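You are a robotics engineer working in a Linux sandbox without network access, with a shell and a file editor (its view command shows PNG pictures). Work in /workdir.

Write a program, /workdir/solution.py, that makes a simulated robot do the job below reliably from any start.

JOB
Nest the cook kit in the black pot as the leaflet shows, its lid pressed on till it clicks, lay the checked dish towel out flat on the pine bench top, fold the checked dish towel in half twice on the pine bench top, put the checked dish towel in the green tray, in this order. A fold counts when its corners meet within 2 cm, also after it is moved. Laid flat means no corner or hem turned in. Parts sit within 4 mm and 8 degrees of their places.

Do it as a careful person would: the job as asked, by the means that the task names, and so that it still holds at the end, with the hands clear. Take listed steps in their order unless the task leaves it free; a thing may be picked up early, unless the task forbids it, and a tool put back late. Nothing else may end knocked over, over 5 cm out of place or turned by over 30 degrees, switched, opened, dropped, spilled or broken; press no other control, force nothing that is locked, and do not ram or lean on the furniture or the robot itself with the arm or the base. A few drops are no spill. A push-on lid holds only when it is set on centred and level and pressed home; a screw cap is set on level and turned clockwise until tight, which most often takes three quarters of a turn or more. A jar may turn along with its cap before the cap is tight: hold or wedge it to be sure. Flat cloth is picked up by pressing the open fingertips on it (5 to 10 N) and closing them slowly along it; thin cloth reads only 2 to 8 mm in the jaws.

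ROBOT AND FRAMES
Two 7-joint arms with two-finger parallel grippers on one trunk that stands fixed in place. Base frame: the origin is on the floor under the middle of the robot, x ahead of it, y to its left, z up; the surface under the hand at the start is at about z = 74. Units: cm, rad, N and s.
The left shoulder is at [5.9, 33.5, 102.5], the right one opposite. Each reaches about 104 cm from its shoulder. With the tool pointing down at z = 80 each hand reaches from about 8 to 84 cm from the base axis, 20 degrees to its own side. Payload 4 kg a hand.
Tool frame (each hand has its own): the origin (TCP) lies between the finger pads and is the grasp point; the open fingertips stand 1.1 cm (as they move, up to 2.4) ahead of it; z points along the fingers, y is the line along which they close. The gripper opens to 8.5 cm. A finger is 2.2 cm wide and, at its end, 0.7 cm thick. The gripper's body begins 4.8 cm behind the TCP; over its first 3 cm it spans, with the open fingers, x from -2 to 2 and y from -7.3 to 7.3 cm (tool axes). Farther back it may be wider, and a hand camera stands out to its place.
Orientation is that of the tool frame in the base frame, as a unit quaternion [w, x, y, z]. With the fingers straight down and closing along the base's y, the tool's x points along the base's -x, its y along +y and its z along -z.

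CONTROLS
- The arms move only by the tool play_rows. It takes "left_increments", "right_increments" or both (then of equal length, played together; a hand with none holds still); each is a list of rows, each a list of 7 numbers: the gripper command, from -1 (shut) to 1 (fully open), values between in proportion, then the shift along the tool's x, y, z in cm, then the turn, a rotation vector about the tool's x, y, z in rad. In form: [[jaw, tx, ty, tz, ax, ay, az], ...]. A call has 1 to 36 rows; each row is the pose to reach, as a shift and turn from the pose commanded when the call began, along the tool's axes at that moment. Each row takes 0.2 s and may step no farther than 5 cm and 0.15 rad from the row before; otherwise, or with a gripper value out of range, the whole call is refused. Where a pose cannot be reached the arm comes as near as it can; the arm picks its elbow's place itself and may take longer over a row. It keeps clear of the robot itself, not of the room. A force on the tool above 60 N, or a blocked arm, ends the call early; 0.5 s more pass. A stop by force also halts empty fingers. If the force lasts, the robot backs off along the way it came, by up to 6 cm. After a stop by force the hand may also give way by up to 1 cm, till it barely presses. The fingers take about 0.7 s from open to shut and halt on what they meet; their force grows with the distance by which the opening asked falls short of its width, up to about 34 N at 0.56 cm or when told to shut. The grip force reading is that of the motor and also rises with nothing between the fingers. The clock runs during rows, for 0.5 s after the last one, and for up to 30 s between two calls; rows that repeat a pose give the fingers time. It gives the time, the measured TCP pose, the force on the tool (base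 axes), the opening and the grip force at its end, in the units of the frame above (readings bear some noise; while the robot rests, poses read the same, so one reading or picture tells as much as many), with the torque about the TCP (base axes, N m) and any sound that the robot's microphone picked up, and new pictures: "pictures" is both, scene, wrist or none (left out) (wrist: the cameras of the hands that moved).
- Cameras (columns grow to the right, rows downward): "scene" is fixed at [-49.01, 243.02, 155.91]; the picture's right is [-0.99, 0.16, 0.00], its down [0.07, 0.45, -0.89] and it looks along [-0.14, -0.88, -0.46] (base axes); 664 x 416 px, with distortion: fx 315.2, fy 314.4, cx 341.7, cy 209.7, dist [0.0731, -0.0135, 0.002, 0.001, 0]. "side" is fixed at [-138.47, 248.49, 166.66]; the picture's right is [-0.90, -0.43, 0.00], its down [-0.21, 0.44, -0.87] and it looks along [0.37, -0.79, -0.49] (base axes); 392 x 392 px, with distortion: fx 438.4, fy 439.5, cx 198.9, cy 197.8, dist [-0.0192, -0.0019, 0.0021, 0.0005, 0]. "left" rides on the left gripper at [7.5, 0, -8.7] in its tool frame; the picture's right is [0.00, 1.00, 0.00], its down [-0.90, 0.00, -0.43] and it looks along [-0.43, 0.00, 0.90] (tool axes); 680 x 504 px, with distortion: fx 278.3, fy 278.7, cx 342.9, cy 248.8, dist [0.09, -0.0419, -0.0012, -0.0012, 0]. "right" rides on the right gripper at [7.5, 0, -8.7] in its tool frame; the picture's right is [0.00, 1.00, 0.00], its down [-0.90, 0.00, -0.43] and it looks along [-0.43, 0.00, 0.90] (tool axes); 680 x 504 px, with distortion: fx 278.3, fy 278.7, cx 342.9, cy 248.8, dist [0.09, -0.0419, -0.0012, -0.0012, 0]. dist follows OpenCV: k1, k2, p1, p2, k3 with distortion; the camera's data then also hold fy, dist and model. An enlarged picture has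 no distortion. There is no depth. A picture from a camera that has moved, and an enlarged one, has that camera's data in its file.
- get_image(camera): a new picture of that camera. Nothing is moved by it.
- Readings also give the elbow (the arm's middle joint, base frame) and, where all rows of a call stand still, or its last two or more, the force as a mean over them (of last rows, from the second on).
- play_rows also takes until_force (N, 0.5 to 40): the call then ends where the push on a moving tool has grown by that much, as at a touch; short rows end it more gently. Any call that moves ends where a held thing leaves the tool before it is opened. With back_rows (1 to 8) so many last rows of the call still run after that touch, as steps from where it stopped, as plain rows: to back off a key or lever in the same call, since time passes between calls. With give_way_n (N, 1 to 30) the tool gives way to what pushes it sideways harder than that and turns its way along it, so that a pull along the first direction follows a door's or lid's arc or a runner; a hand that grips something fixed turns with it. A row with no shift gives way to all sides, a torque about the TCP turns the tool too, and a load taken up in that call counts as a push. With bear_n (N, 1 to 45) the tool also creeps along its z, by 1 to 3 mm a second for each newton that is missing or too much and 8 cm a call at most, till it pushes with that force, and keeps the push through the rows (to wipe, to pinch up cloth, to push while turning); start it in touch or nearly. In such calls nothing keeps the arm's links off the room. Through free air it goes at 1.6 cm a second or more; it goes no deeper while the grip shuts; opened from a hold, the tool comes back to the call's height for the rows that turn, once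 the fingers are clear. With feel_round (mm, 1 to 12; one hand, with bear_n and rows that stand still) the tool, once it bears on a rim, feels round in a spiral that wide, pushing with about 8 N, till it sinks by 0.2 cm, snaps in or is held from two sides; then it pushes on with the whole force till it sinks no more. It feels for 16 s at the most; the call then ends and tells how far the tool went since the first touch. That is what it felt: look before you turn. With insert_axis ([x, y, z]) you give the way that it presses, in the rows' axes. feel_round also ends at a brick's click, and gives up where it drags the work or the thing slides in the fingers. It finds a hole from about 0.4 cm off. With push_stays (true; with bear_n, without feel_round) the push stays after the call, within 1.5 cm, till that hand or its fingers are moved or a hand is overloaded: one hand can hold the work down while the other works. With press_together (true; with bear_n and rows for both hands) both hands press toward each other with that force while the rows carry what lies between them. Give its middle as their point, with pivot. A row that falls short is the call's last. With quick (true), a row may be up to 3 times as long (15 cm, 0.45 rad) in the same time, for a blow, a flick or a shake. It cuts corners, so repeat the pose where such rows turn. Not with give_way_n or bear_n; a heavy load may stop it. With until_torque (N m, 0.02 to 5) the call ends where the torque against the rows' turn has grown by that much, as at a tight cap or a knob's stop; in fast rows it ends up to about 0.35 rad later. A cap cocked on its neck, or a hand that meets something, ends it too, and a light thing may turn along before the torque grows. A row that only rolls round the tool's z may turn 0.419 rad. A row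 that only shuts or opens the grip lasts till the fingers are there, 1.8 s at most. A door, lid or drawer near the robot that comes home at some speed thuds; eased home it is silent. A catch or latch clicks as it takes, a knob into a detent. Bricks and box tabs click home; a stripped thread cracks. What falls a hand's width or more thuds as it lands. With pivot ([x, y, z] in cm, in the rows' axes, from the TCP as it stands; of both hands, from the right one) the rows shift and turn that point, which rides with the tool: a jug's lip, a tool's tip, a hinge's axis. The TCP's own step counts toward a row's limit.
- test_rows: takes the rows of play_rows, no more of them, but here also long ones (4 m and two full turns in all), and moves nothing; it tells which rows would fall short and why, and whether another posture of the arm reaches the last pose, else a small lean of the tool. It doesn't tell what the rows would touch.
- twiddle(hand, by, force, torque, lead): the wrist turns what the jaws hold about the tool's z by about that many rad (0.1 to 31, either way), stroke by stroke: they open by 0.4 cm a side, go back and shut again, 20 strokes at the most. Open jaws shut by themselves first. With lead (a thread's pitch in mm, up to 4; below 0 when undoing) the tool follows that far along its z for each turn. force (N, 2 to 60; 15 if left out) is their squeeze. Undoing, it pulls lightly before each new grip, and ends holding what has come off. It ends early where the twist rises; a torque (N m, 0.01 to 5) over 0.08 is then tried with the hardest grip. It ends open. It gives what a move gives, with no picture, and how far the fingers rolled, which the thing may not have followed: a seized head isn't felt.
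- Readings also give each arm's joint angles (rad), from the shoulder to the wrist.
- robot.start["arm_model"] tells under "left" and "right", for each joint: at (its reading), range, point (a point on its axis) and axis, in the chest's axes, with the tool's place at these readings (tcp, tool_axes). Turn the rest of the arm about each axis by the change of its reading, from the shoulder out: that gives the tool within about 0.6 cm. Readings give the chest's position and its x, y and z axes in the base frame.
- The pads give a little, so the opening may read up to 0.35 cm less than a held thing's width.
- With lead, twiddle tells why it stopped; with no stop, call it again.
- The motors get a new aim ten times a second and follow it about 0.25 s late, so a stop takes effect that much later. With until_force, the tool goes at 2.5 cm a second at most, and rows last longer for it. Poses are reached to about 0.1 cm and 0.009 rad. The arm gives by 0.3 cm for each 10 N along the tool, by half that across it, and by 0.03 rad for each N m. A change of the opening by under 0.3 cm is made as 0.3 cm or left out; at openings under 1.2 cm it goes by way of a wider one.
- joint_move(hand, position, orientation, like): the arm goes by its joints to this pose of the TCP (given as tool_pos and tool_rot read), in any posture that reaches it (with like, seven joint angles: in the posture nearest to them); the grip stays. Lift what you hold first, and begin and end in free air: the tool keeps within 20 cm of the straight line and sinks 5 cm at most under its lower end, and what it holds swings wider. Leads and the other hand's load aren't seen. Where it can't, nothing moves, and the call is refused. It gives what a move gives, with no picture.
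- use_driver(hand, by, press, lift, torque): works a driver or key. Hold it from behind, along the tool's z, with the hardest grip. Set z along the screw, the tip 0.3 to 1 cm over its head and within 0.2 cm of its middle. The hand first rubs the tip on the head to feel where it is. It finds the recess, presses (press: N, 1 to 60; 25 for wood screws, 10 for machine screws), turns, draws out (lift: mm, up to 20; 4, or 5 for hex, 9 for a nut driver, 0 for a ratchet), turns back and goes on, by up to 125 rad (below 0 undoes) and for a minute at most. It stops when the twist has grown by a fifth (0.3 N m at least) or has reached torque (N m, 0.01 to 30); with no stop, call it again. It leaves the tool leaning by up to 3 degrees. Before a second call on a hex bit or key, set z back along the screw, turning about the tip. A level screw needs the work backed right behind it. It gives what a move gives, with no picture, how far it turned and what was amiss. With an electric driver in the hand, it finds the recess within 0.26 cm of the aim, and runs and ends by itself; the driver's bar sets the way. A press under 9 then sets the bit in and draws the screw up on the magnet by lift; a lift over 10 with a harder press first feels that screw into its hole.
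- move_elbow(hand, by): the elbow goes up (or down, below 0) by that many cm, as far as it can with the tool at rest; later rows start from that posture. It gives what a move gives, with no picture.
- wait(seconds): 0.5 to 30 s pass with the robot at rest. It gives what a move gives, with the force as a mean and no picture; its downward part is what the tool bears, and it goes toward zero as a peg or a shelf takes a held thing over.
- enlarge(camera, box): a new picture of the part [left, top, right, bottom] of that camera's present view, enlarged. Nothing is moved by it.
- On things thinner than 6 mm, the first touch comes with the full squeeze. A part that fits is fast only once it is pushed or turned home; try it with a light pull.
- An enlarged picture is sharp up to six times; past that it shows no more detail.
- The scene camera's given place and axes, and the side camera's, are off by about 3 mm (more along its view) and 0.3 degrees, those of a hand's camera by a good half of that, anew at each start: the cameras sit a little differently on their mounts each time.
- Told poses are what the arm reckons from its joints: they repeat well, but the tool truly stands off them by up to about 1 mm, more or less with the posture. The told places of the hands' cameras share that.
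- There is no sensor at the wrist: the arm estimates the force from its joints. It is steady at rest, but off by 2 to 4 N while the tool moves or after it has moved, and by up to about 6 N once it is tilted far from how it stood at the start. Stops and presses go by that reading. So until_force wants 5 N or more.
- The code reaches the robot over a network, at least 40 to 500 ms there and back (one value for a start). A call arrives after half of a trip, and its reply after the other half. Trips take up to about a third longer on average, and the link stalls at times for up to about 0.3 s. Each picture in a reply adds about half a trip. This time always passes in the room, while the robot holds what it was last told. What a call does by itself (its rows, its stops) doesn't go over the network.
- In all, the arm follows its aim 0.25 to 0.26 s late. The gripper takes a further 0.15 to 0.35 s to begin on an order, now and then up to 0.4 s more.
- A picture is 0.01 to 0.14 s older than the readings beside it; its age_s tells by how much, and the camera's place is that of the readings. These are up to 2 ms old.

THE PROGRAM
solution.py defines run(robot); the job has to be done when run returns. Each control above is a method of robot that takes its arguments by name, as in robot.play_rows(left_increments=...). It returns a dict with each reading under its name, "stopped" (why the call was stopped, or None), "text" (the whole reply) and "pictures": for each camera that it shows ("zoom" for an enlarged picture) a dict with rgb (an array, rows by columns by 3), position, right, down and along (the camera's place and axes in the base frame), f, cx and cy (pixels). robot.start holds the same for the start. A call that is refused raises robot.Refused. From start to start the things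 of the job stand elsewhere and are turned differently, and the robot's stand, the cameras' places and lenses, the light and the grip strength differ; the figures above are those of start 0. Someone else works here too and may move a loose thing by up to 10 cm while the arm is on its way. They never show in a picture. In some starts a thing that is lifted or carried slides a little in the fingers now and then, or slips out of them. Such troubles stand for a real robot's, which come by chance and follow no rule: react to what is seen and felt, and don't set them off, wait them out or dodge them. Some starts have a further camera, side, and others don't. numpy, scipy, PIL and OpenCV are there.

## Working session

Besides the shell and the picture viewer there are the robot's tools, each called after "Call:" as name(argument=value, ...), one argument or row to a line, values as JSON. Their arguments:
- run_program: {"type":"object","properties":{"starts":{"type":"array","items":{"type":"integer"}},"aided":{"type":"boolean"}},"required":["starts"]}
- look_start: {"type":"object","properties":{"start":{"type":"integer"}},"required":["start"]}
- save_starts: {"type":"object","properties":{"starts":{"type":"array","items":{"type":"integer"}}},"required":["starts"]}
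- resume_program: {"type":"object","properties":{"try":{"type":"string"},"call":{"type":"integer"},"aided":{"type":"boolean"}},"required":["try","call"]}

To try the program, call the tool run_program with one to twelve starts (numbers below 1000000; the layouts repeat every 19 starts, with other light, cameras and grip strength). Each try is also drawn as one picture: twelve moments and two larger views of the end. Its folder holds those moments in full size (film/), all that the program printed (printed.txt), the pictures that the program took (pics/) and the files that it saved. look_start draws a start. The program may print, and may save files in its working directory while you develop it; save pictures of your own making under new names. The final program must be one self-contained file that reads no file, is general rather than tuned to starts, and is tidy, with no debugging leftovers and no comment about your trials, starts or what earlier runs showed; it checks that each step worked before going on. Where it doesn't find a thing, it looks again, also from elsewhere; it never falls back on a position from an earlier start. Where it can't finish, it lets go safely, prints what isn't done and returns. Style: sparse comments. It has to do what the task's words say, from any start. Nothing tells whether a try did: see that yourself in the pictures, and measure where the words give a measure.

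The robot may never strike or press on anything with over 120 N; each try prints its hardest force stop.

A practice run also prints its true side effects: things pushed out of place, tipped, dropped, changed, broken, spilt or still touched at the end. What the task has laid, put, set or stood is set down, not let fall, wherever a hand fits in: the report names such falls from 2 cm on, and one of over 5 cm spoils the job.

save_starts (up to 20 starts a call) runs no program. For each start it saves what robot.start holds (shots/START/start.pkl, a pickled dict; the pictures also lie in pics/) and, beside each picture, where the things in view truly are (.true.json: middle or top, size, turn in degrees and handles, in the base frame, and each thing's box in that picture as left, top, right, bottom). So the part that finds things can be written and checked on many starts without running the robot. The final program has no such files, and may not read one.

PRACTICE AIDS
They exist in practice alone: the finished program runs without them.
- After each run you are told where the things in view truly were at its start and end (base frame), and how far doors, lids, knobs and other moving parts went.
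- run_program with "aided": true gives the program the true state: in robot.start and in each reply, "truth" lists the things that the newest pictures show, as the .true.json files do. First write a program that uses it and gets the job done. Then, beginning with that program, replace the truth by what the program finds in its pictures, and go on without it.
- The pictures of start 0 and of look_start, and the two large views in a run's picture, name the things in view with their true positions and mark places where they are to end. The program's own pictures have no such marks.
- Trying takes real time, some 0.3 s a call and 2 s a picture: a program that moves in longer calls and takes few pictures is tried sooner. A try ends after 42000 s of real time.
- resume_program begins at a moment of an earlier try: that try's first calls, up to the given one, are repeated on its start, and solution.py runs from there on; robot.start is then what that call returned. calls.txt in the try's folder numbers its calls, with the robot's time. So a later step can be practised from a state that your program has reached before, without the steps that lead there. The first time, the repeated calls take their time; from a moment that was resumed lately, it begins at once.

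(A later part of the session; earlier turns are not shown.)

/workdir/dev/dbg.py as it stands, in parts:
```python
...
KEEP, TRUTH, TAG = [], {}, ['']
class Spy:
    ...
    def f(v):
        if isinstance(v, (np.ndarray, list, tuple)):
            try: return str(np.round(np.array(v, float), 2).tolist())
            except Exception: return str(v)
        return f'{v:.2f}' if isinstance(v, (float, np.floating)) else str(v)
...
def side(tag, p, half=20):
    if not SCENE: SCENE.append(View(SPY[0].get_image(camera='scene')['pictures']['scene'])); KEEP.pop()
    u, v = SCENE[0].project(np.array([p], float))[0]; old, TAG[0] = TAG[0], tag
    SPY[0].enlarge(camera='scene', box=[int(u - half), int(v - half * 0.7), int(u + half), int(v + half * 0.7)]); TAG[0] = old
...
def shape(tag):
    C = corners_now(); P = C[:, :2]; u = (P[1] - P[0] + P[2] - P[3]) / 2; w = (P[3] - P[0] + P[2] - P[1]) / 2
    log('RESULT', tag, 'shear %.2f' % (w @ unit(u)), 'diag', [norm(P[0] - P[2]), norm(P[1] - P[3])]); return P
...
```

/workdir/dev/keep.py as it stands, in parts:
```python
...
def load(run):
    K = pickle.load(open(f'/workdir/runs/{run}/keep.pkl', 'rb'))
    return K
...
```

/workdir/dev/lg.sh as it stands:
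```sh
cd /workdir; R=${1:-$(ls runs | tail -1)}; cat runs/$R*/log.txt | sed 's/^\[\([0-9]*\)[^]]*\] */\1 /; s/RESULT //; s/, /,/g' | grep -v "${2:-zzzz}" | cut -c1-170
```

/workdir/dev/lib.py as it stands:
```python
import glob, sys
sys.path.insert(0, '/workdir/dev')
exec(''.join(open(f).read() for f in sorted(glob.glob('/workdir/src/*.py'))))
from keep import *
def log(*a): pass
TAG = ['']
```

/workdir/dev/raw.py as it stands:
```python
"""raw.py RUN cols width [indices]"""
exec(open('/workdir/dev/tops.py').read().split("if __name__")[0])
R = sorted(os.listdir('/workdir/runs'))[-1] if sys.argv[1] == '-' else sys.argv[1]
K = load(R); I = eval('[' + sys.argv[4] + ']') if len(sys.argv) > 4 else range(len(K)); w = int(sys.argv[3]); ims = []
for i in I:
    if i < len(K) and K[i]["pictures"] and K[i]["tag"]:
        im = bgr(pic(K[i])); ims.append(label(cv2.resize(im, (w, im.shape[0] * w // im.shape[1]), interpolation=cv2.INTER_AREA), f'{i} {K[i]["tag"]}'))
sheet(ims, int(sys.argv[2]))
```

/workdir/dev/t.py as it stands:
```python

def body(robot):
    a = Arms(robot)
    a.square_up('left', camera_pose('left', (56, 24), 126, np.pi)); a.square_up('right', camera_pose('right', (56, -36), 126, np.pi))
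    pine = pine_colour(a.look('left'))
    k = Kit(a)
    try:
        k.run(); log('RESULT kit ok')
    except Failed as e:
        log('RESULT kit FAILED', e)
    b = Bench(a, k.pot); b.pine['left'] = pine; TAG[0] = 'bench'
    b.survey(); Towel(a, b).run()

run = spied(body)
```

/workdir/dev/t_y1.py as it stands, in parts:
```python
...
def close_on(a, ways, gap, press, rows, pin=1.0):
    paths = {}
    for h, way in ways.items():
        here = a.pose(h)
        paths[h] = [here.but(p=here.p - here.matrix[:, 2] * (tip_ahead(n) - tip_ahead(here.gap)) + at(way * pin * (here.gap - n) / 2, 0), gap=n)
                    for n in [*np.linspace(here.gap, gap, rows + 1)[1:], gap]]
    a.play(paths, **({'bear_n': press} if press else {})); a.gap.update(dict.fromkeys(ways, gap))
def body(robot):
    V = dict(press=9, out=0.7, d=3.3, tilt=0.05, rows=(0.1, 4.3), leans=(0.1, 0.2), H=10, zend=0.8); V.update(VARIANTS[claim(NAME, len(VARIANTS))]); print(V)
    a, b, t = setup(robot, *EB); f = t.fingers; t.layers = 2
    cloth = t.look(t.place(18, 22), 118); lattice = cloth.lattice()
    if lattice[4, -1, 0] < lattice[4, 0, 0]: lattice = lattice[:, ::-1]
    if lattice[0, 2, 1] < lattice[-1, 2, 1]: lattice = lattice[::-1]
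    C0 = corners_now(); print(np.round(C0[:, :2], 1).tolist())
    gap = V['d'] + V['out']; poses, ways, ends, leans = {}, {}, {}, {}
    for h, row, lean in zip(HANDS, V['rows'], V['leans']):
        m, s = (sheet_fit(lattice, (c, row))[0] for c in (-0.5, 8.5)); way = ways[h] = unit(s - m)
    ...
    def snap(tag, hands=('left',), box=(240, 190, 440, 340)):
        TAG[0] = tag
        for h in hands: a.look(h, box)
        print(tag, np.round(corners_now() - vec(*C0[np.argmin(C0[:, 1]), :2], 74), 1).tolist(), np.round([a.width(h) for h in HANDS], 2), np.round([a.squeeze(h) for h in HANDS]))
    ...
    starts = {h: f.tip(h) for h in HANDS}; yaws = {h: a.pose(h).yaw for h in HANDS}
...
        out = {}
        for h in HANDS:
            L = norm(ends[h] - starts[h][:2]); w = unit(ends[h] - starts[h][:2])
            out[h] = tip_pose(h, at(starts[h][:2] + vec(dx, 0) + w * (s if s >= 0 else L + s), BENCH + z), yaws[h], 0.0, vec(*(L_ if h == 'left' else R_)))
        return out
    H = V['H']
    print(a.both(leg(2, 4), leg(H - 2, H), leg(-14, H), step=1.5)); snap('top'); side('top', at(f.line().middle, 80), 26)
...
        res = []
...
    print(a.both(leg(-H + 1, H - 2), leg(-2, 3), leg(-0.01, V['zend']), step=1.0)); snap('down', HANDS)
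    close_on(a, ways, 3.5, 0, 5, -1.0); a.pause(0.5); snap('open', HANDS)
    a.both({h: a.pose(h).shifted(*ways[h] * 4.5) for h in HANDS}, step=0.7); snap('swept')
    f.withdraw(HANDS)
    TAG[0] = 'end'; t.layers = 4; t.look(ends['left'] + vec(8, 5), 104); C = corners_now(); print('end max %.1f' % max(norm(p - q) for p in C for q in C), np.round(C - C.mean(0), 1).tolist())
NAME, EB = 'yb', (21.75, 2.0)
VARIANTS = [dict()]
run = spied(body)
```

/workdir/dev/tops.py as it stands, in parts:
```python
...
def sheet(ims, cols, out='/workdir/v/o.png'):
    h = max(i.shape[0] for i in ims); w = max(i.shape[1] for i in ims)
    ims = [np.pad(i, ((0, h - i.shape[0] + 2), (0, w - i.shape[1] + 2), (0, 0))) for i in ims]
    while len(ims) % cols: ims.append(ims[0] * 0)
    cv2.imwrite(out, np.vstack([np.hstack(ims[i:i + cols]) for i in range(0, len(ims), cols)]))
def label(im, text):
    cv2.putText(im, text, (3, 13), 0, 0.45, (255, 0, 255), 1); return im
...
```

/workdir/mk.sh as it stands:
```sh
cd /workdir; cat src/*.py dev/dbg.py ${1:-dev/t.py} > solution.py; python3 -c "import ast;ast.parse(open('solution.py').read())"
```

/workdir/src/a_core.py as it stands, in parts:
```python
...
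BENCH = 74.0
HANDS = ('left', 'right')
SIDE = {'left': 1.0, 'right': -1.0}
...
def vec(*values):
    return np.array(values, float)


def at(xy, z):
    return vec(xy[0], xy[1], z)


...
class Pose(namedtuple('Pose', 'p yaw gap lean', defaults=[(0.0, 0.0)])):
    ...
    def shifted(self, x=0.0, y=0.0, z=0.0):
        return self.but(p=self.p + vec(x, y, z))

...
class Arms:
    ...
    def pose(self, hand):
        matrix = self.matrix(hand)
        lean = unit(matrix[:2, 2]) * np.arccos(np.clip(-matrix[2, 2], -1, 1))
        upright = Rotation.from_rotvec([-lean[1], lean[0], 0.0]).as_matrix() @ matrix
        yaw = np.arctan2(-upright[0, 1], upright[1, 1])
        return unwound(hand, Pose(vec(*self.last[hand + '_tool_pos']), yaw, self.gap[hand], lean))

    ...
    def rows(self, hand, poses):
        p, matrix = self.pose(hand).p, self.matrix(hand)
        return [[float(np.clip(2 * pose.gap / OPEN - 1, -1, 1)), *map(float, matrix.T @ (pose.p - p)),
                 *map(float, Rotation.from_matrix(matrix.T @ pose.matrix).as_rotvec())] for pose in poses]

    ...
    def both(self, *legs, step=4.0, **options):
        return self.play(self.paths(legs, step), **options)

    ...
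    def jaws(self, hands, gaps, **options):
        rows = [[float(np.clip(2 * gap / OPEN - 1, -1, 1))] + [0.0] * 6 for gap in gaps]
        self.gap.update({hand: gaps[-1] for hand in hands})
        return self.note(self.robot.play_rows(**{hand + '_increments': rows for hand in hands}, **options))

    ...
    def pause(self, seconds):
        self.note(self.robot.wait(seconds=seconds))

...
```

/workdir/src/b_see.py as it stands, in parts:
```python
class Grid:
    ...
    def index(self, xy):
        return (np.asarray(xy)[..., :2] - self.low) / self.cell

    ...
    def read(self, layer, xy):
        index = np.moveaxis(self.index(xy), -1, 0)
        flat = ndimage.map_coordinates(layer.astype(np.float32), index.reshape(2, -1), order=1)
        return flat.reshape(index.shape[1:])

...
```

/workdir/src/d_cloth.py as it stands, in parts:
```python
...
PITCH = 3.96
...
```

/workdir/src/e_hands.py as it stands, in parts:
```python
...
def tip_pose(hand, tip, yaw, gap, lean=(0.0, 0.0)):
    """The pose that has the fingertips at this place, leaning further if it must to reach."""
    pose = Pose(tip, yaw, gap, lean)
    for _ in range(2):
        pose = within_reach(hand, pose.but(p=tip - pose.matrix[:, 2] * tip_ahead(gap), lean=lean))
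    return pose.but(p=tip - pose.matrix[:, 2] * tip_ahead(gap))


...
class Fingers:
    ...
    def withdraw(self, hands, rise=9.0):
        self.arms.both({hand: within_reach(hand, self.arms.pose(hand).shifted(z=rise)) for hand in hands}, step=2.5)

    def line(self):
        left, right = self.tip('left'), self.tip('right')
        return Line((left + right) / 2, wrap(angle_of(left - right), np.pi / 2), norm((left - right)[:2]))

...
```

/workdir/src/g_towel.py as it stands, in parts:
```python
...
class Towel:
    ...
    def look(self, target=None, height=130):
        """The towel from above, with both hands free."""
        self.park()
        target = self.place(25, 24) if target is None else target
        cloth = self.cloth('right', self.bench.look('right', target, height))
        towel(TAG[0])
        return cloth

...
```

View /workdir/v/o.png

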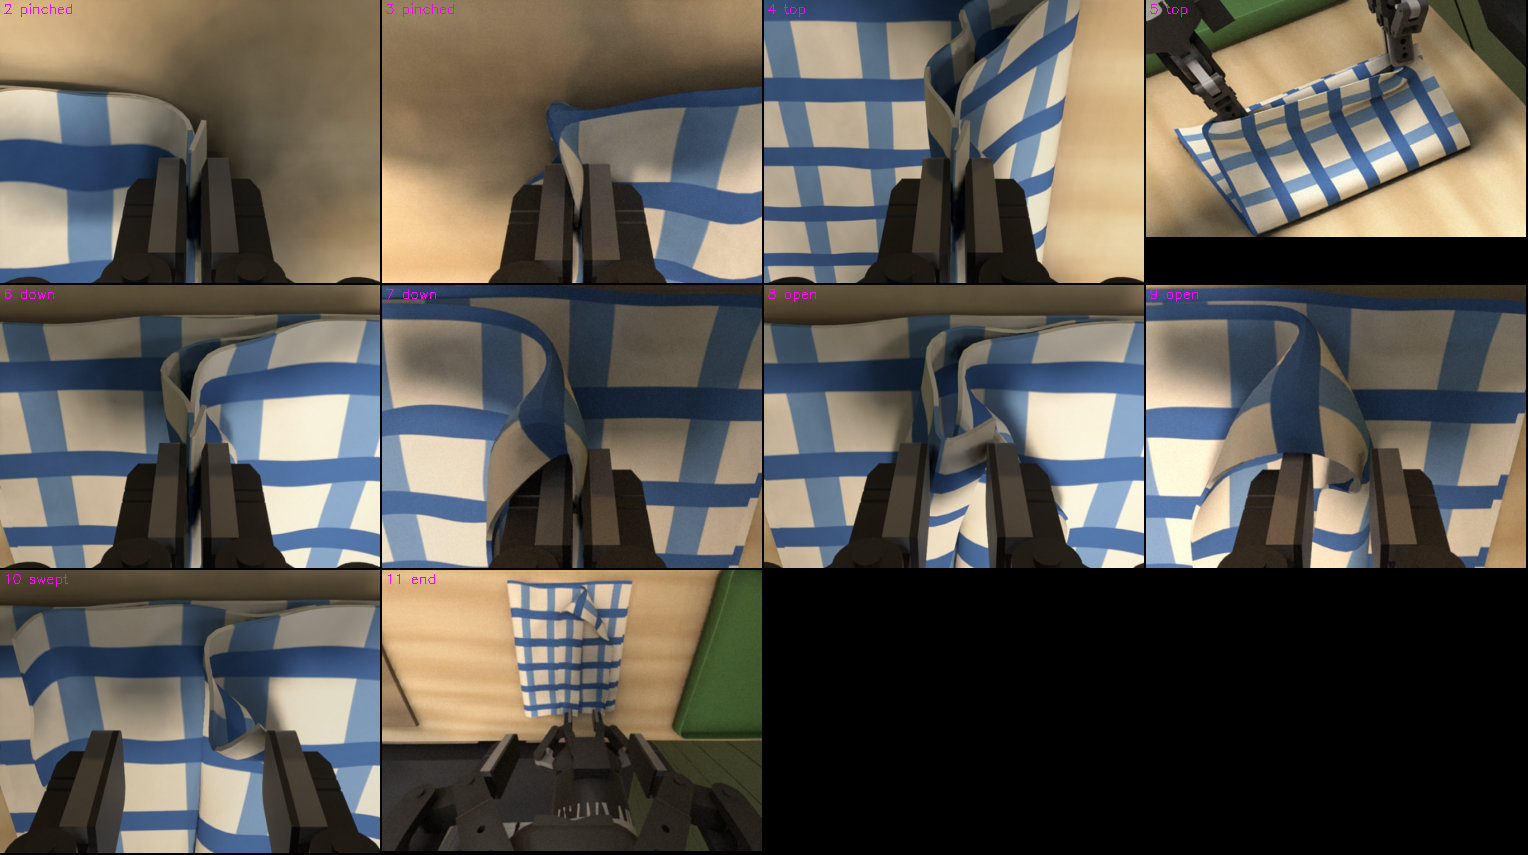

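```bash
cd /workdir && python3 - <<'EOF'
s = open('dev/t_y1.py').read()
s = s.replace("def leg(s, z):", "def leg(s, z, L_=(0.0, -0.15), R_=(-0.35, 0), dx=0):")
s = s.replace("at(starts[h][:2] + w * (s if s >= 0 else L + s), BENCH + z), yaws[h], 0.0, vec(0.2 * SIDE[h], 0))", "at(starts[h][:2] + vec(dx, 0) + w * (s if s >= 0 else L + s), BENCH + z), yaws[h], 0.0, vec(*(L_ if h == 'left' else R_)))")
s = s.replace("""    print(a.both(leg(-H + 1""", """    for dx in (0, 8):
      for L_ in ((0.2, 0), (0.1, -0.2), (0, 0), (0, -0.2), (-0.1, -0.2), (0, -0.4)):
        res = []
        for R_ in ((-0.2, 0), (-0.35, 0), (-0.2, 0.2), (-0.3, -0.2)):
            P = [leg(-H + 1, H - 2, L_, R_, dx), leg(-0.01, 1, L_, R_, dx), leg(35, 1, L_, R_, dx)]
            x = robot.test_rows(**{h + '_increments': a.rows(h, [p[h] for p in P]) for h in HANDS})['text']
            res.append(x[x.find('row'):][:6] + x[x.find('short by'):][8:13] if 'short by' in x else 'ok')
        print(dx, L_, res)
    print(x[:300])
    print(a.both(leg(-H + 1""")
s = s.replace("rows=(0.1, 4.1), leans=(0.05, 0.3)", "rows=(0.1, 4.3), leans=(0.1, 0.2)").replace("'ya'", "'yb'")
open('dev/t_y1.py', 'w').write(s)
EOF
sh mk.sh dev/t_y1.py
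```

```text
(no output)
```

Call:
resume_program(
  try="072_start120",
  call=231,
  aided=true,
)

```text
start 120: the program ran to its end; ended at 574 s after 87 calls; force stops 0; side effects: camp tray was pushed out of place; picture: runs/093_start120/film.png
truly, at the start (base frame, cm): windscreen ring middle [52.2, 21.5, 77.7], turned -166.0 degrees; brass dish middle [29.2, 27.1, 75.9], turned 143.0 degrees; purple can stove middle [41.5, 24.5, 77.2], turned -90.0 degrees; orange flame cover middle [41.3, 7.5, 76.7], turned -90.0 degrees; white fuel measure middle [40.5, 16.2, 75.7], turned -90.0 degrees; billy lid middle [31.3, 10.0, 76.3], turned -90.0 degrees; checked dish towel middle [52.2, -15.7, 76.6], its own corners [[53.8, -29.5, 74.1], [48.5, -17.7, 74.1], [58.5, -6.3, 74.1], [48.2, -20.0, 77.8]], 16% lying open; pine bench top top [61.5, -20.5, 74.0], turned 90.0 degrees; camp tray top [43.7, -54.5, 74.4], turned -82.0 degrees; black billy pot middle [52.3, 8.8, 78.8], turned -90.0 degrees; cook kit board middle [42.5, 16.0, 75.0], turned -90.0 degrees; green tray middle [43.7, -54.5, 75.5], turned -82.0 degrees; cook kit leaflet middle [88.7, -26.8, 87.3], turned -91.0 degrees
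truly, at the end (base frame, cm): billy lid middle [52.6, 8.7, 83.4], turned -90.0 degrees; checked dish towel middle [39.6, -35.0, 74.5], its own corners [[29.5, -43.7, 74.1], [30.2, -41.8, 76.1], [29.6, -43.5, 75.7], [29.3, -42.9, 74.2]], 26% lying open; pine bench top top [61.5, -20.5, 74.0], turned 90.0 degrees; camp tray top [38.7, -66.5, 74.4], turned -90.0 degrees; cook kit board middle [42.5, 16.0, 75.0], turned -90.0 degrees; black billy pot middle [52.6, 8.7, 78.8], turned -90.0 degrees; green tray middle [38.7, -66.5, 75.5], turned -90.0 degrees
{'press': 9, 'out': 0.7, 'd': 3.3, 'tilt': 0.05, 'rows': (0.1, 4.3), 'leans': (0.1, 0.2), 'H': 10, 'zend': 0.8}
[[29.3, -39.8], [29.4, -4.1], [29.0, -3.9], [29.2, -39.1]]
{'left': array([ 9.99999993e-02, -1.16873878e-05]), 'right': array([-0.19999985,  0.00024199])} [2.151099865487992, 0.5877703254080626] [1.9241953979808166, 0.05429458483083849]
weak ['right']
pinched [[0.1, 0.5, 0.1], [0.4, 32.6, 0.4], [0.3, 32.7, 0.7], [0.0, 1.2, 0.2]] [0.32 0.24] [31. 31.]
None
top [[0.1, 0.5, 0.1], [0.3, 18.3, 10.2], [0.2, 18.4, 10.4], [0.0, 1.2, 0.2]] [0.32 0.24] [30. 31.]
0 (0.2, 0) ['row 2  3.0 ', 'row 2, 10.3', 'ok', 'row 1  1.2 ']
0 (0.1, -0.2) ['ok', 'ok', 'ok', 'ok']
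0 (0, 0) ['ok', 'ok', 'ok', 'ok']
0 (0, -0.2) ['ok', 'ok', 'ok', 'ok']
0 (-0.1, -0.2) ['ok', 'ok', 'ok', 'ok']
0 (0, -0.4) ['ok', 'ok', 'ok', 'ok']
8 (0.2, 0) ['ok', 'ok', 'ok', 'ok']
8 (0.1, -0.2) ['ok', 'ok', 'ok', 'ok']
8 (0, 0) ['ok', 'ok', 'ok', 'ok']
8 (0, -0.2) ['ok', 'ok', 'ok', 'ok']
8 (-0.1, -0.2) ['ok', 'ok', 'ok', 'ok']
8 (0, -0.4) ['ok', 'ok', 'ok', 'ok']
every row is in reach
None
down [[0.3, -0.4, 0.1], [0.4, 4.4, 1.2], [0.2, 4.5, 1.5], [0.1, 0.3, 0.2]] [0.32 0.24] [31. 31.]
open [[0.4, -0.3, 0.1], [0.9, 4.1, 1.0], [1.0, 1.8, 3.2], [0.2, 0.4, 0.2]] [3.57 3.53] [0. 0.]
swept [[0.4, -3.9, 0.1], [0.8, 0.4, 0.9], [1.0, -2.0, 3.2], [0.2, -3.2, 0.2]] [3.57 3.53] [0. 0.]
end max 2.8 [[-0.2, -0.7, -0.9], [0.5, 1.2, 1.1], [-0.1, -0.5, 0.7], [-0.4, 0.1, -0.8]]
```

```bash
cd /workdir && python3 dev/raw.py - 4 380 "*range(2,20)" && sh dev/lg.sh | tail -8
```

```text
4 towel 29,-40,0.1 29,-4,0.1 29,-4,0.2 29,-39,0.2 0.50 top 1.1 sides 0.7 35.7 0.5 35.2
31 !! left hand out of reach,approached as far as the arm can: row 7 (row 7: joint 4 at its end (1 is at the shoulder); short by 0.8 cm and 0.0 rad)
38 end towel 30,-44,0.1 30,-42,2.1 30,-44,1.7 29,-43,0.2 0.26 top 2.2 sides 0.8 2.8 1.8 1.6
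```

View /workdir/v/o.png

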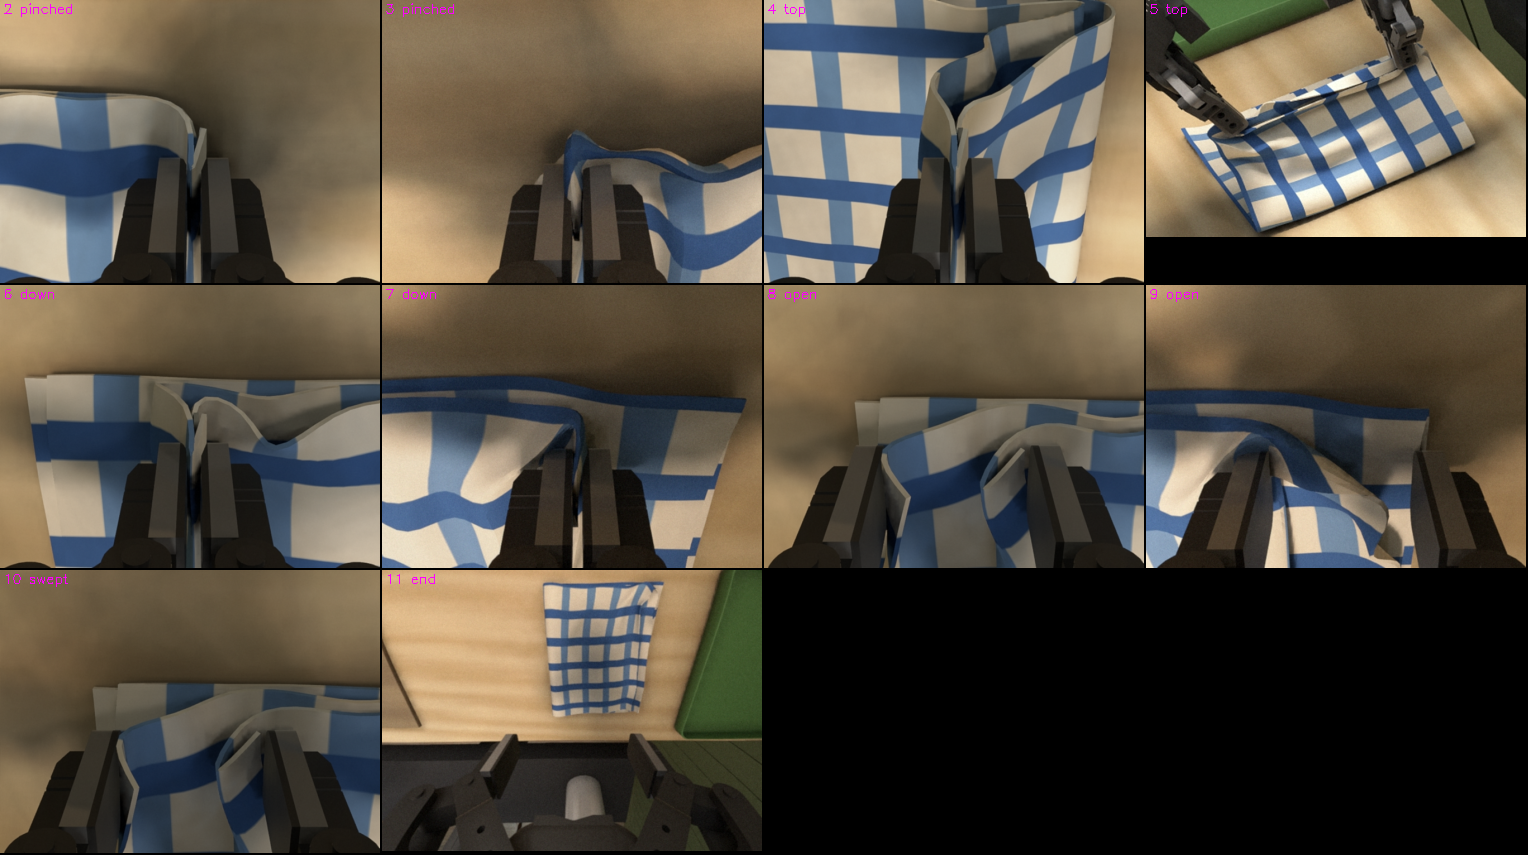

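```bash
cd /workdir && python3 - <<'EOF'
s = open('dev/t_y1.py').read()
i, j = s.index("    for dx in (0, 8):"), s.index("    print(a.both(leg(-H + 1")
s = s[:i] + s[j:]
s = s.replace("L_=(0.0, -0.15), R_=(-0.35, 0)", "L_=(0.05, -0.2), R_=(-0.25, 0)")
s = s.replace("; side('top', at(f.line().middle, 80), 26)", "").replace("snap('top')", "0")
i, j = s.index("    close_on(a, ways, 3.5, 0, 5"), s.index("    TAG[0] = 'end'")
s = s[:i] + """    close_on(a, ways, 5.5, 0, 6, 1.0); a.pause(0.5); snap('open', HANDS)
    def tips_to(s, z, gap, step):
        out = {}
        for h in HANDS:
            lean = vec(*((0.05, -0.22) if h == 'left' else (-0.2, 0)))
            out[h] = tip_pose(h, at(ends[h] + ways[h] * (s + gap / 2), BENCH + z + gap / 2 * abs(lean[1]) + 1.1 * abs(lean[0])), yaws[h], gap, lean)
        return a.both(out, step=step)
    tips_to(0, 5, 5.5, 1.0); a.pause(1.0); snap('lifted', HANDS)
    tips_to(-5, 5, 0.0, 2.0); tips_to(-5, V['zs'], 0.0, 1.5); tips_to(1, V['zs'], 0.0, 0.8); snap('mid'); tips_to(5, V['zs'], 0.0, 0.8); snap('swept', HANDS)
    f.withdraw(HANDS)
""" + s[j:]
s = s.replace("zend=0.8", "zend=1.0, zs=1.1").replace("'yb'", "'yc'")
s = s.replace("close_on(a, ways, 5.5, 0, 6, 1.0)", "close_on(a, ways, 5.5, 0, 6, -1.0)")
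s = s.replace("t.look(ends['left'] + vec(8, 5), 104); C", "t.look(ends['left'] + vec(6, 5), 100); a.look('right', (170, 30, 510, 282)); C")
open('dev/t_y1.py', 'w').write(s)
EOF
sh mk.sh dev/t_y1.py
```

```text
(no output)
```

Call:
resume_program(
  try="072_start120",
  call=231,
  aided=true,
)

```text
start 120: the program ran to its end; ended at 564 s after 47 calls; force stops 0; side effects: camp tray was pushed out of place; picture: runs/094_start120/film.png
truly, at the start (base frame, cm): windscreen ring middle [52.2, 21.5, 77.7], turned -166.0 degrees; brass dish middle [29.2, 27.1, 75.9], turned 143.0 degrees; purple can stove middle [41.5, 24.5, 77.2], turned -90.0 degrees; orange flame cover middle [41.3, 7.5, 76.7], turned -90.0 degrees; white fuel measure middle [40.5, 16.2, 75.7], turned -90.0 degrees; billy lid middle [31.3, 10.0, 76.3], turned -90.0 degrees; checked dish towel middle [52.2, -15.7, 76.6], its own corners [[53.8, -29.5, 74.1], [48.5, -17.7, 74.1], [58.5, -6.3, 74.1], [48.2, -20.0, 77.8]], 16% lying open; pine bench top top [61.5, -20.5, 74.0], turned 90.0 degrees; camp tray top [43.7, -54.5, 74.4], turned -82.0 degrees; black billy pot middle [52.3, 8.8, 78.8], turned -90.0 degrees; cook kit board middle [42.5, 16.0, 75.0], turned -90.0 degrees; green tray middle [43.7, -54.5, 75.5], turned -82.0 degrees; cook kit leaflet middle [88.7, -26.8, 87.3], turned -91.0 degrees
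truly, at the end (base frame, cm): billy lid middle [52.6, 8.7, 83.4], turned -90.0 degrees; checked dish towel middle [40.1, -30.7, 74.4], its own corners [[29.4, -39.7, 74.1], [39.9, -24.3, 76.2], [29.0, -38.6, 75.5], [29.3, -39.0, 74.2]], 26% lying open; pine bench top top [61.5, -20.5, 74.0], turned 90.0 degrees; camp tray top [38.7, -66.5, 74.4], turned -90.0 degrees; cook kit board middle [42.5, 16.0, 75.0], turned -90.0 degrees; black billy pot middle [52.6, 8.7, 78.8], turned -90.0 degrees; green tray middle [38.7, -66.5, 75.5], turned -90.0 degrees
{'press': 9, 'out': 0.7, 'd': 3.3, 'tilt': 0.05, 'rows': (0.1, 4.3), 'leans': (0.1, 0.2), 'H': 10, 'zend': 1.0, 'zs': 1.1}
[[29.3, -39.8], [29.4, -4.1], [29.0, -3.9], [29.2, -39.1]]
{'left': array([ 9.99999993e-02, -1.16873878e-05]), 'right': array([-0.19999985,  0.00024199])} [2.151099865487992, 0.5877703254080626] [1.9241953979808166, 0.05429458483083849]
weak ['right']
pinched [[0.1, 0.3, 0.1], [0.6, 32.4, 0.4], [0.0, 32.6, 0.4], [0.1, 1.0, 0.2]] [0.24 0.45] [31. 31.]
None
None
down [[0.1, 0.3, 0.1], [9.9, 16.6, 2.5], [-0.3, 4.3, 1.2], [0.0, 1.0, 0.2]] [0.24 0.45] [31. 31.]
open [[0.1, 0.1, 0.1], [10.2, 16.1, 2.4], [-0.2, 2.1, 1.9], [0.0, 0.8, 0.2]] [5.56 5.49] [0. 0.]
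lifted [[0.1, 0.1, 0.1], [10.2, 16.1, 2.4], [-0.3, 1.8, 1.8], [0.0, 0.8, 0.2]] [5.56 5.49] [0. 0.]
mid [[0.1, 0.1, 0.1], [10.2, 16.1, 2.4], [-0.3, 1.8, 1.8], [0.0, 0.8, 0.2]] [0. 0.] [25. 24.]
swept [[0.1, 0.1, 0.1], [10.6, 15.5, 2.2], [-0.3, 1.2, 1.5], [0.0, 0.8, 0.2]] [0. 0.] [25. 25.]
end max 18.8 [[-2.5, -4.3, -0.9], [8.0, 11.1, 1.2], [-2.9, -3.2, 0.5], [-2.6, -3.6, -0.8]]
```

```bash
cd /workdir && python3 dev/raw.py - 4 380 "*range(4,20)" && sh dev/lg.sh | tail -8
```

```text
4 towel 29,-40,0.1 29,-4,0.1 29,-4,0.2 29,-39,0.2 0.50 top 1.1 sides 0.7 35.7 0.5 35.2
45 end towel 29,-40,0.1 40,-24,2.2 29,-39,1.5 29,-39,0.2 0.26 top 2.4 sides 0.7 18.8 18.0 1.4
```

View /workdir/v/o.png

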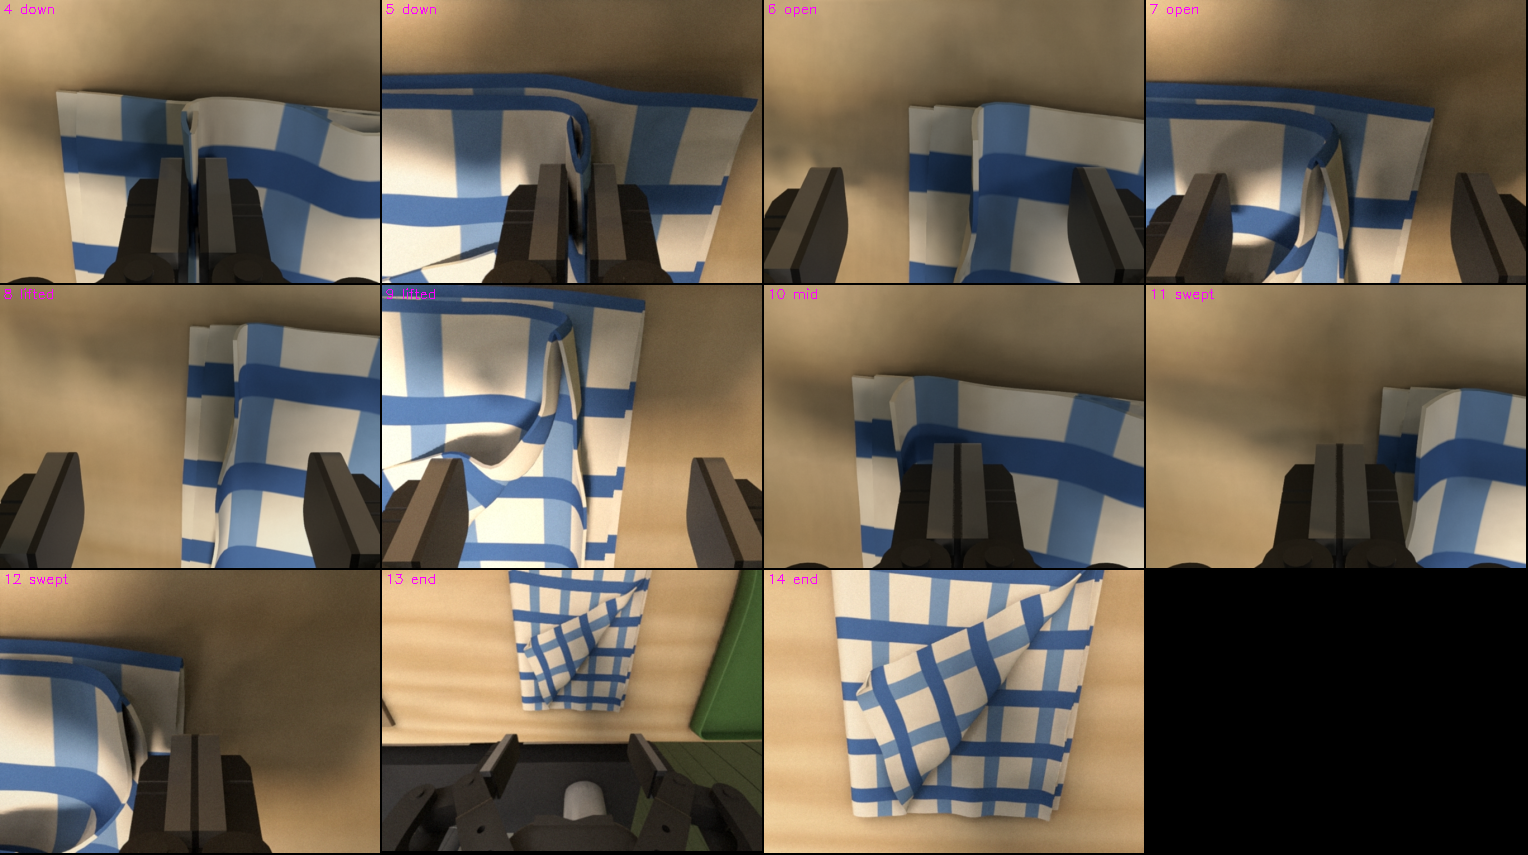

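```bash
cd /workdir && cat > dev/crop.py <<'EOF'
"""crop.py cols scale l t r b RUN:i ..."""
exec(open('/workdir/dev/tops.py').read().split("if __name__")[0])
import glob
cols, sc = int(sys.argv[1]), float(sys.argv[2]); l, t, r, b = map(float, sys.argv[3:7]); ims = []
for x in sys.argv[7:]:
    R, I = x.split(':'); R = os.path.basename(sorted(glob.glob('/workdir/runs/' + R + '*'))[-1]); K = load(R)
    for i in eval('[' + I + ']'):
        im = bgr(pic(K[i])); h, w = im.shape[:2]; im = im[int(t * h):int(b * h), int(l * w):int(r * w)]
        ims.append(label(cv2.resize(im, None, fx=sc, fy=sc, interpolation=cv2.INTER_AREA), f'{R[:3]}:{i} {K[i]["tag"]}'))
sheet(ims, cols)
EOF
python3 dev/crop.py 4 1.3 0.3 0.2 0.7 0.9 092:2 093:2 094:2,3
```

```text
(no output)
```

View /workdir/v/o.png

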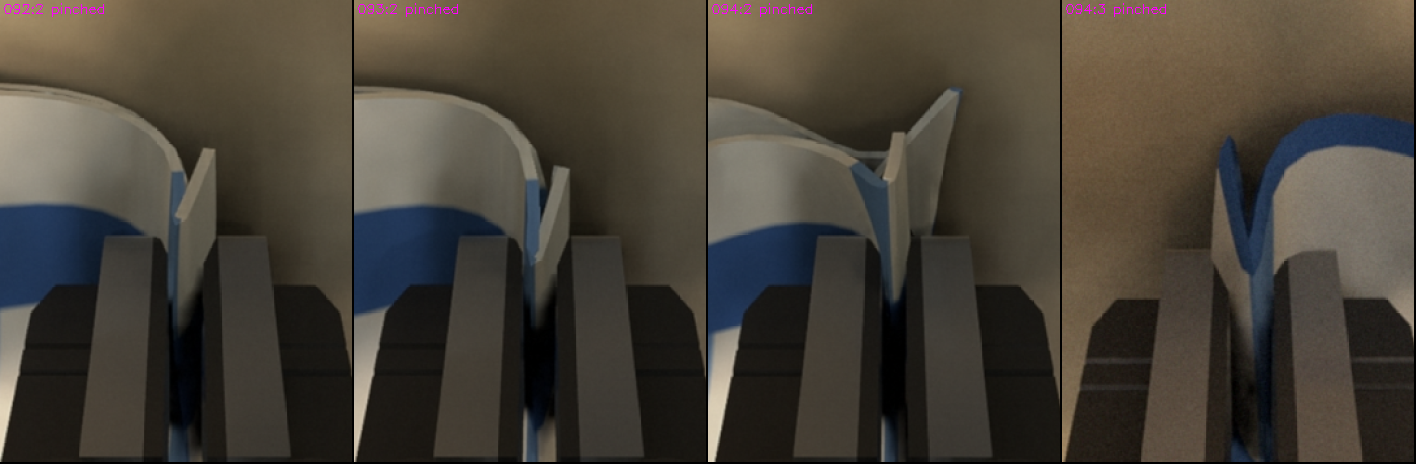

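```bash
cd /workdir && python3 - <<'EOF'
s = open('dev/t_y1.py').read()
i, j = s.index("    tips_to(0, 5, 5.5, 1.0)"), s.index("    TAG[0] = 'end'")
s = s[:i] + """    tips_to(0, 5, 5.5, 1.0); a.pause(1.0); snap('lifted', HANDS)
    ends['left'] = ends['left'] - vec(V['rows'][0] * PITCH + 0.6, 0)
    tips_to(-3, 5, 0.0, 2.0); tips_to(-3, V['zs'], 0.0, 1.5); tips_to(V['d'] - 1.1, V['zs'], 0.0, 0.8); snap('mid')
    a.jaws(HANDS, [0.0] * 8, bear_n=6); snap('dab')
    a.both({h: a.pose(h).shifted(z=4) for h in HANDS}, step=1.0); snap('after'); a.pause(5); snap('later', ())
    f.withdraw(HANDS)
""" + s[j:]
s = s.replace("VARIANTS = [dict()]", "VARIANTS = [dict(d=4.7, rows=(0.3, 4.2), leans=(0.0, 0.25), tilt=0.04, zs=1.0)]").replace("'yc'", "'yd'")
s = s.replace("close_on(a, ways, 5.5, 0, 6, -1.0)", "close_on(a, ways, 6.5, 0, 6, -1.0)").replace("tips_to(0, 5, 5.5, 1.0)", "tips_to(0, 5, 6.5, 1.0)")
open('dev/t_y1.py', 'w').write(s)
EOF
sh mk.sh dev/t_y1.py
```

```text
(no output)
```

Call:
resume_program(
  try="072_start120",
  call=231,
  aided=true,
)

```text
start 120: the program ran to its end; ended at 572 s after 51 calls; force stops 0; side effects: camp tray was pushed out of place; picture: runs/095_start120/film.png
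truly, at the start (base frame, cm): windscreen ring middle [52.2, 21.5, 77.7], turned -166.0 degrees; brass dish middle [29.2, 27.1, 75.9], turned 143.0 degrees; purple can stove middle [41.5, 24.5, 77.2], turned -90.0 degrees; orange flame cover middle [41.3, 7.5, 76.7], turned -90.0 degrees; white fuel measure middle [40.5, 16.2, 75.7], turned -90.0 degrees; billy lid middle [31.3, 10.0, 76.3], turned -90.0 degrees; checked dish towel middle [52.2, -15.7, 76.6], its own corners [[53.8, -29.5, 74.1], [48.5, -17.7, 74.1], [58.5, -6.3, 74.1], [48.2, -20.0, 77.8]], 16% lying open; pine bench top top [61.5, -20.5, 74.0], turned 90.0 degrees; camp tray top [43.7, -54.5, 74.4], turned -82.0 degrees; black billy pot middle [52.3, 8.8, 78.8], turned -90.0 degrees; cook kit board middle [42.5, 16.0, 75.0], turned -90.0 degrees; green tray middle [43.7, -54.5, 75.5], turned -82.0 degrees; cook kit leaflet middle [88.7, -26.8, 87.3], turned -91.0 degrees
truly, at the end (base frame, cm): billy lid middle [52.6, 8.7, 83.4], turned -90.0 degrees; checked dish towel middle [39.8, -31.1, 74.4], its own corners [[29.8, -40.2, 74.1], [29.8, -37.9, 75.5], [29.6, -40.1, 74.9], [29.7, -39.6, 74.2]], 26% lying open; pine bench top top [61.5, -20.5, 74.0], turned 90.0 degrees; camp tray top [38.7, -66.5, 74.4], turned -90.0 degrees; cook kit board middle [42.5, 16.0, 75.0], turned -90.0 degrees; black billy pot middle [52.6, 8.7, 78.8], turned -90.0 degrees; green tray middle [38.7, -66.5, 75.5], turned -90.0 degrees
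{'press': 9, 'out': 0.7, 'd': 4.7, 'tilt': 0.04, 'rows': (0.3, 4.2), 'leans': (0.0, 0.25), 'H': 10, 'zend': 1.0, 'zs': 1.0}
[[29.3, -39.8], [29.4, -4.1], [29.0, -3.9], [29.2, -39.1]]
{'left': array([0., 0.]), 'right': array([-0.24999983,  0.00029088])} [2.1589686115172144, 0.5794659953616828] [1.9399792402005047, 0.02131056430261058]
weak ['right']
pinched [[0.3, 0.4, 0.1], [0.3, 32.0, 0.2], [0.3, 32.6, 0.3], [0.2, 1.0, 0.2]] [0.8  0.35] [30. 31.]
None
None
down [[0.3, 0.3, 0.1], [0.3, 6.5, 0.9], [0.3, 7.0, 0.8], [0.2, 0.9, 0.2]] [0.8  0.35] [30. 31.]
open [[0.5, -0.2, 0.1], [0.5, 3.6, 2.0], [0.3, 0.2, 1.5], [0.3, 0.5, 0.2]] [6.61 6.54] [1. 0.]
lifted [[0.5, -0.2, 0.1], [0.5, 3.6, 2.1], [0.3, 0.2, 1.5], [0.3, 0.5, 0.2]] [6.54 6.54] [0. 0.]
mid [[0.5, -0.2, 0.1], [0.4, 1.9, 0.8], [0.3, 0.2, 1.5], [0.3, 0.5, 0.2]] [0. 0.] [25. 24.]
dab [[0.6, -0.6, 0.1], [0.6, 1.4, 0.3], [0.5, -0.5, 0.4], [0.4, 0.1, 0.1]] [0. 0.] [25. 24.]
after [[0.5, -0.4, 0.1], [0.5, 1.9, 1.5], [0.3, -0.3, 0.9], [0.4, 0.2, 0.2]] [0. 0.] [25. 24.]
later [[0.5, -0.4, 0.1], [0.5, 1.9, 1.5], [0.3, -0.3, 0.9], [0.4, 0.2, 0.2]] [0. 0.] [25. 24.]
end max 2.7 [[0.1, -0.8, -0.6], [0.1, 1.5, 0.8], [-0.1, -0.7, 0.2], [-0.0, -0.2, -0.5]]
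```

```bash
cd /workdir && python3 dev/raw.py - 4 380 "2,4,6,7,8,9,10,11,12,13,14" && sh dev/lg.sh | tail -8
```

```text
4 towel 29,-40,0.1 29,-4,0.1 29,-4,0.2 29,-39,0.2 0.50 top 1.1 sides 0.7 35.7 0.5 35.2
49 end towel 30,-40,0.1 30,-38,1.5 30,-40,0.9 30,-40,0.2 0.26 top 2.0 sides 0.6 2.7 2.3 0.9
```

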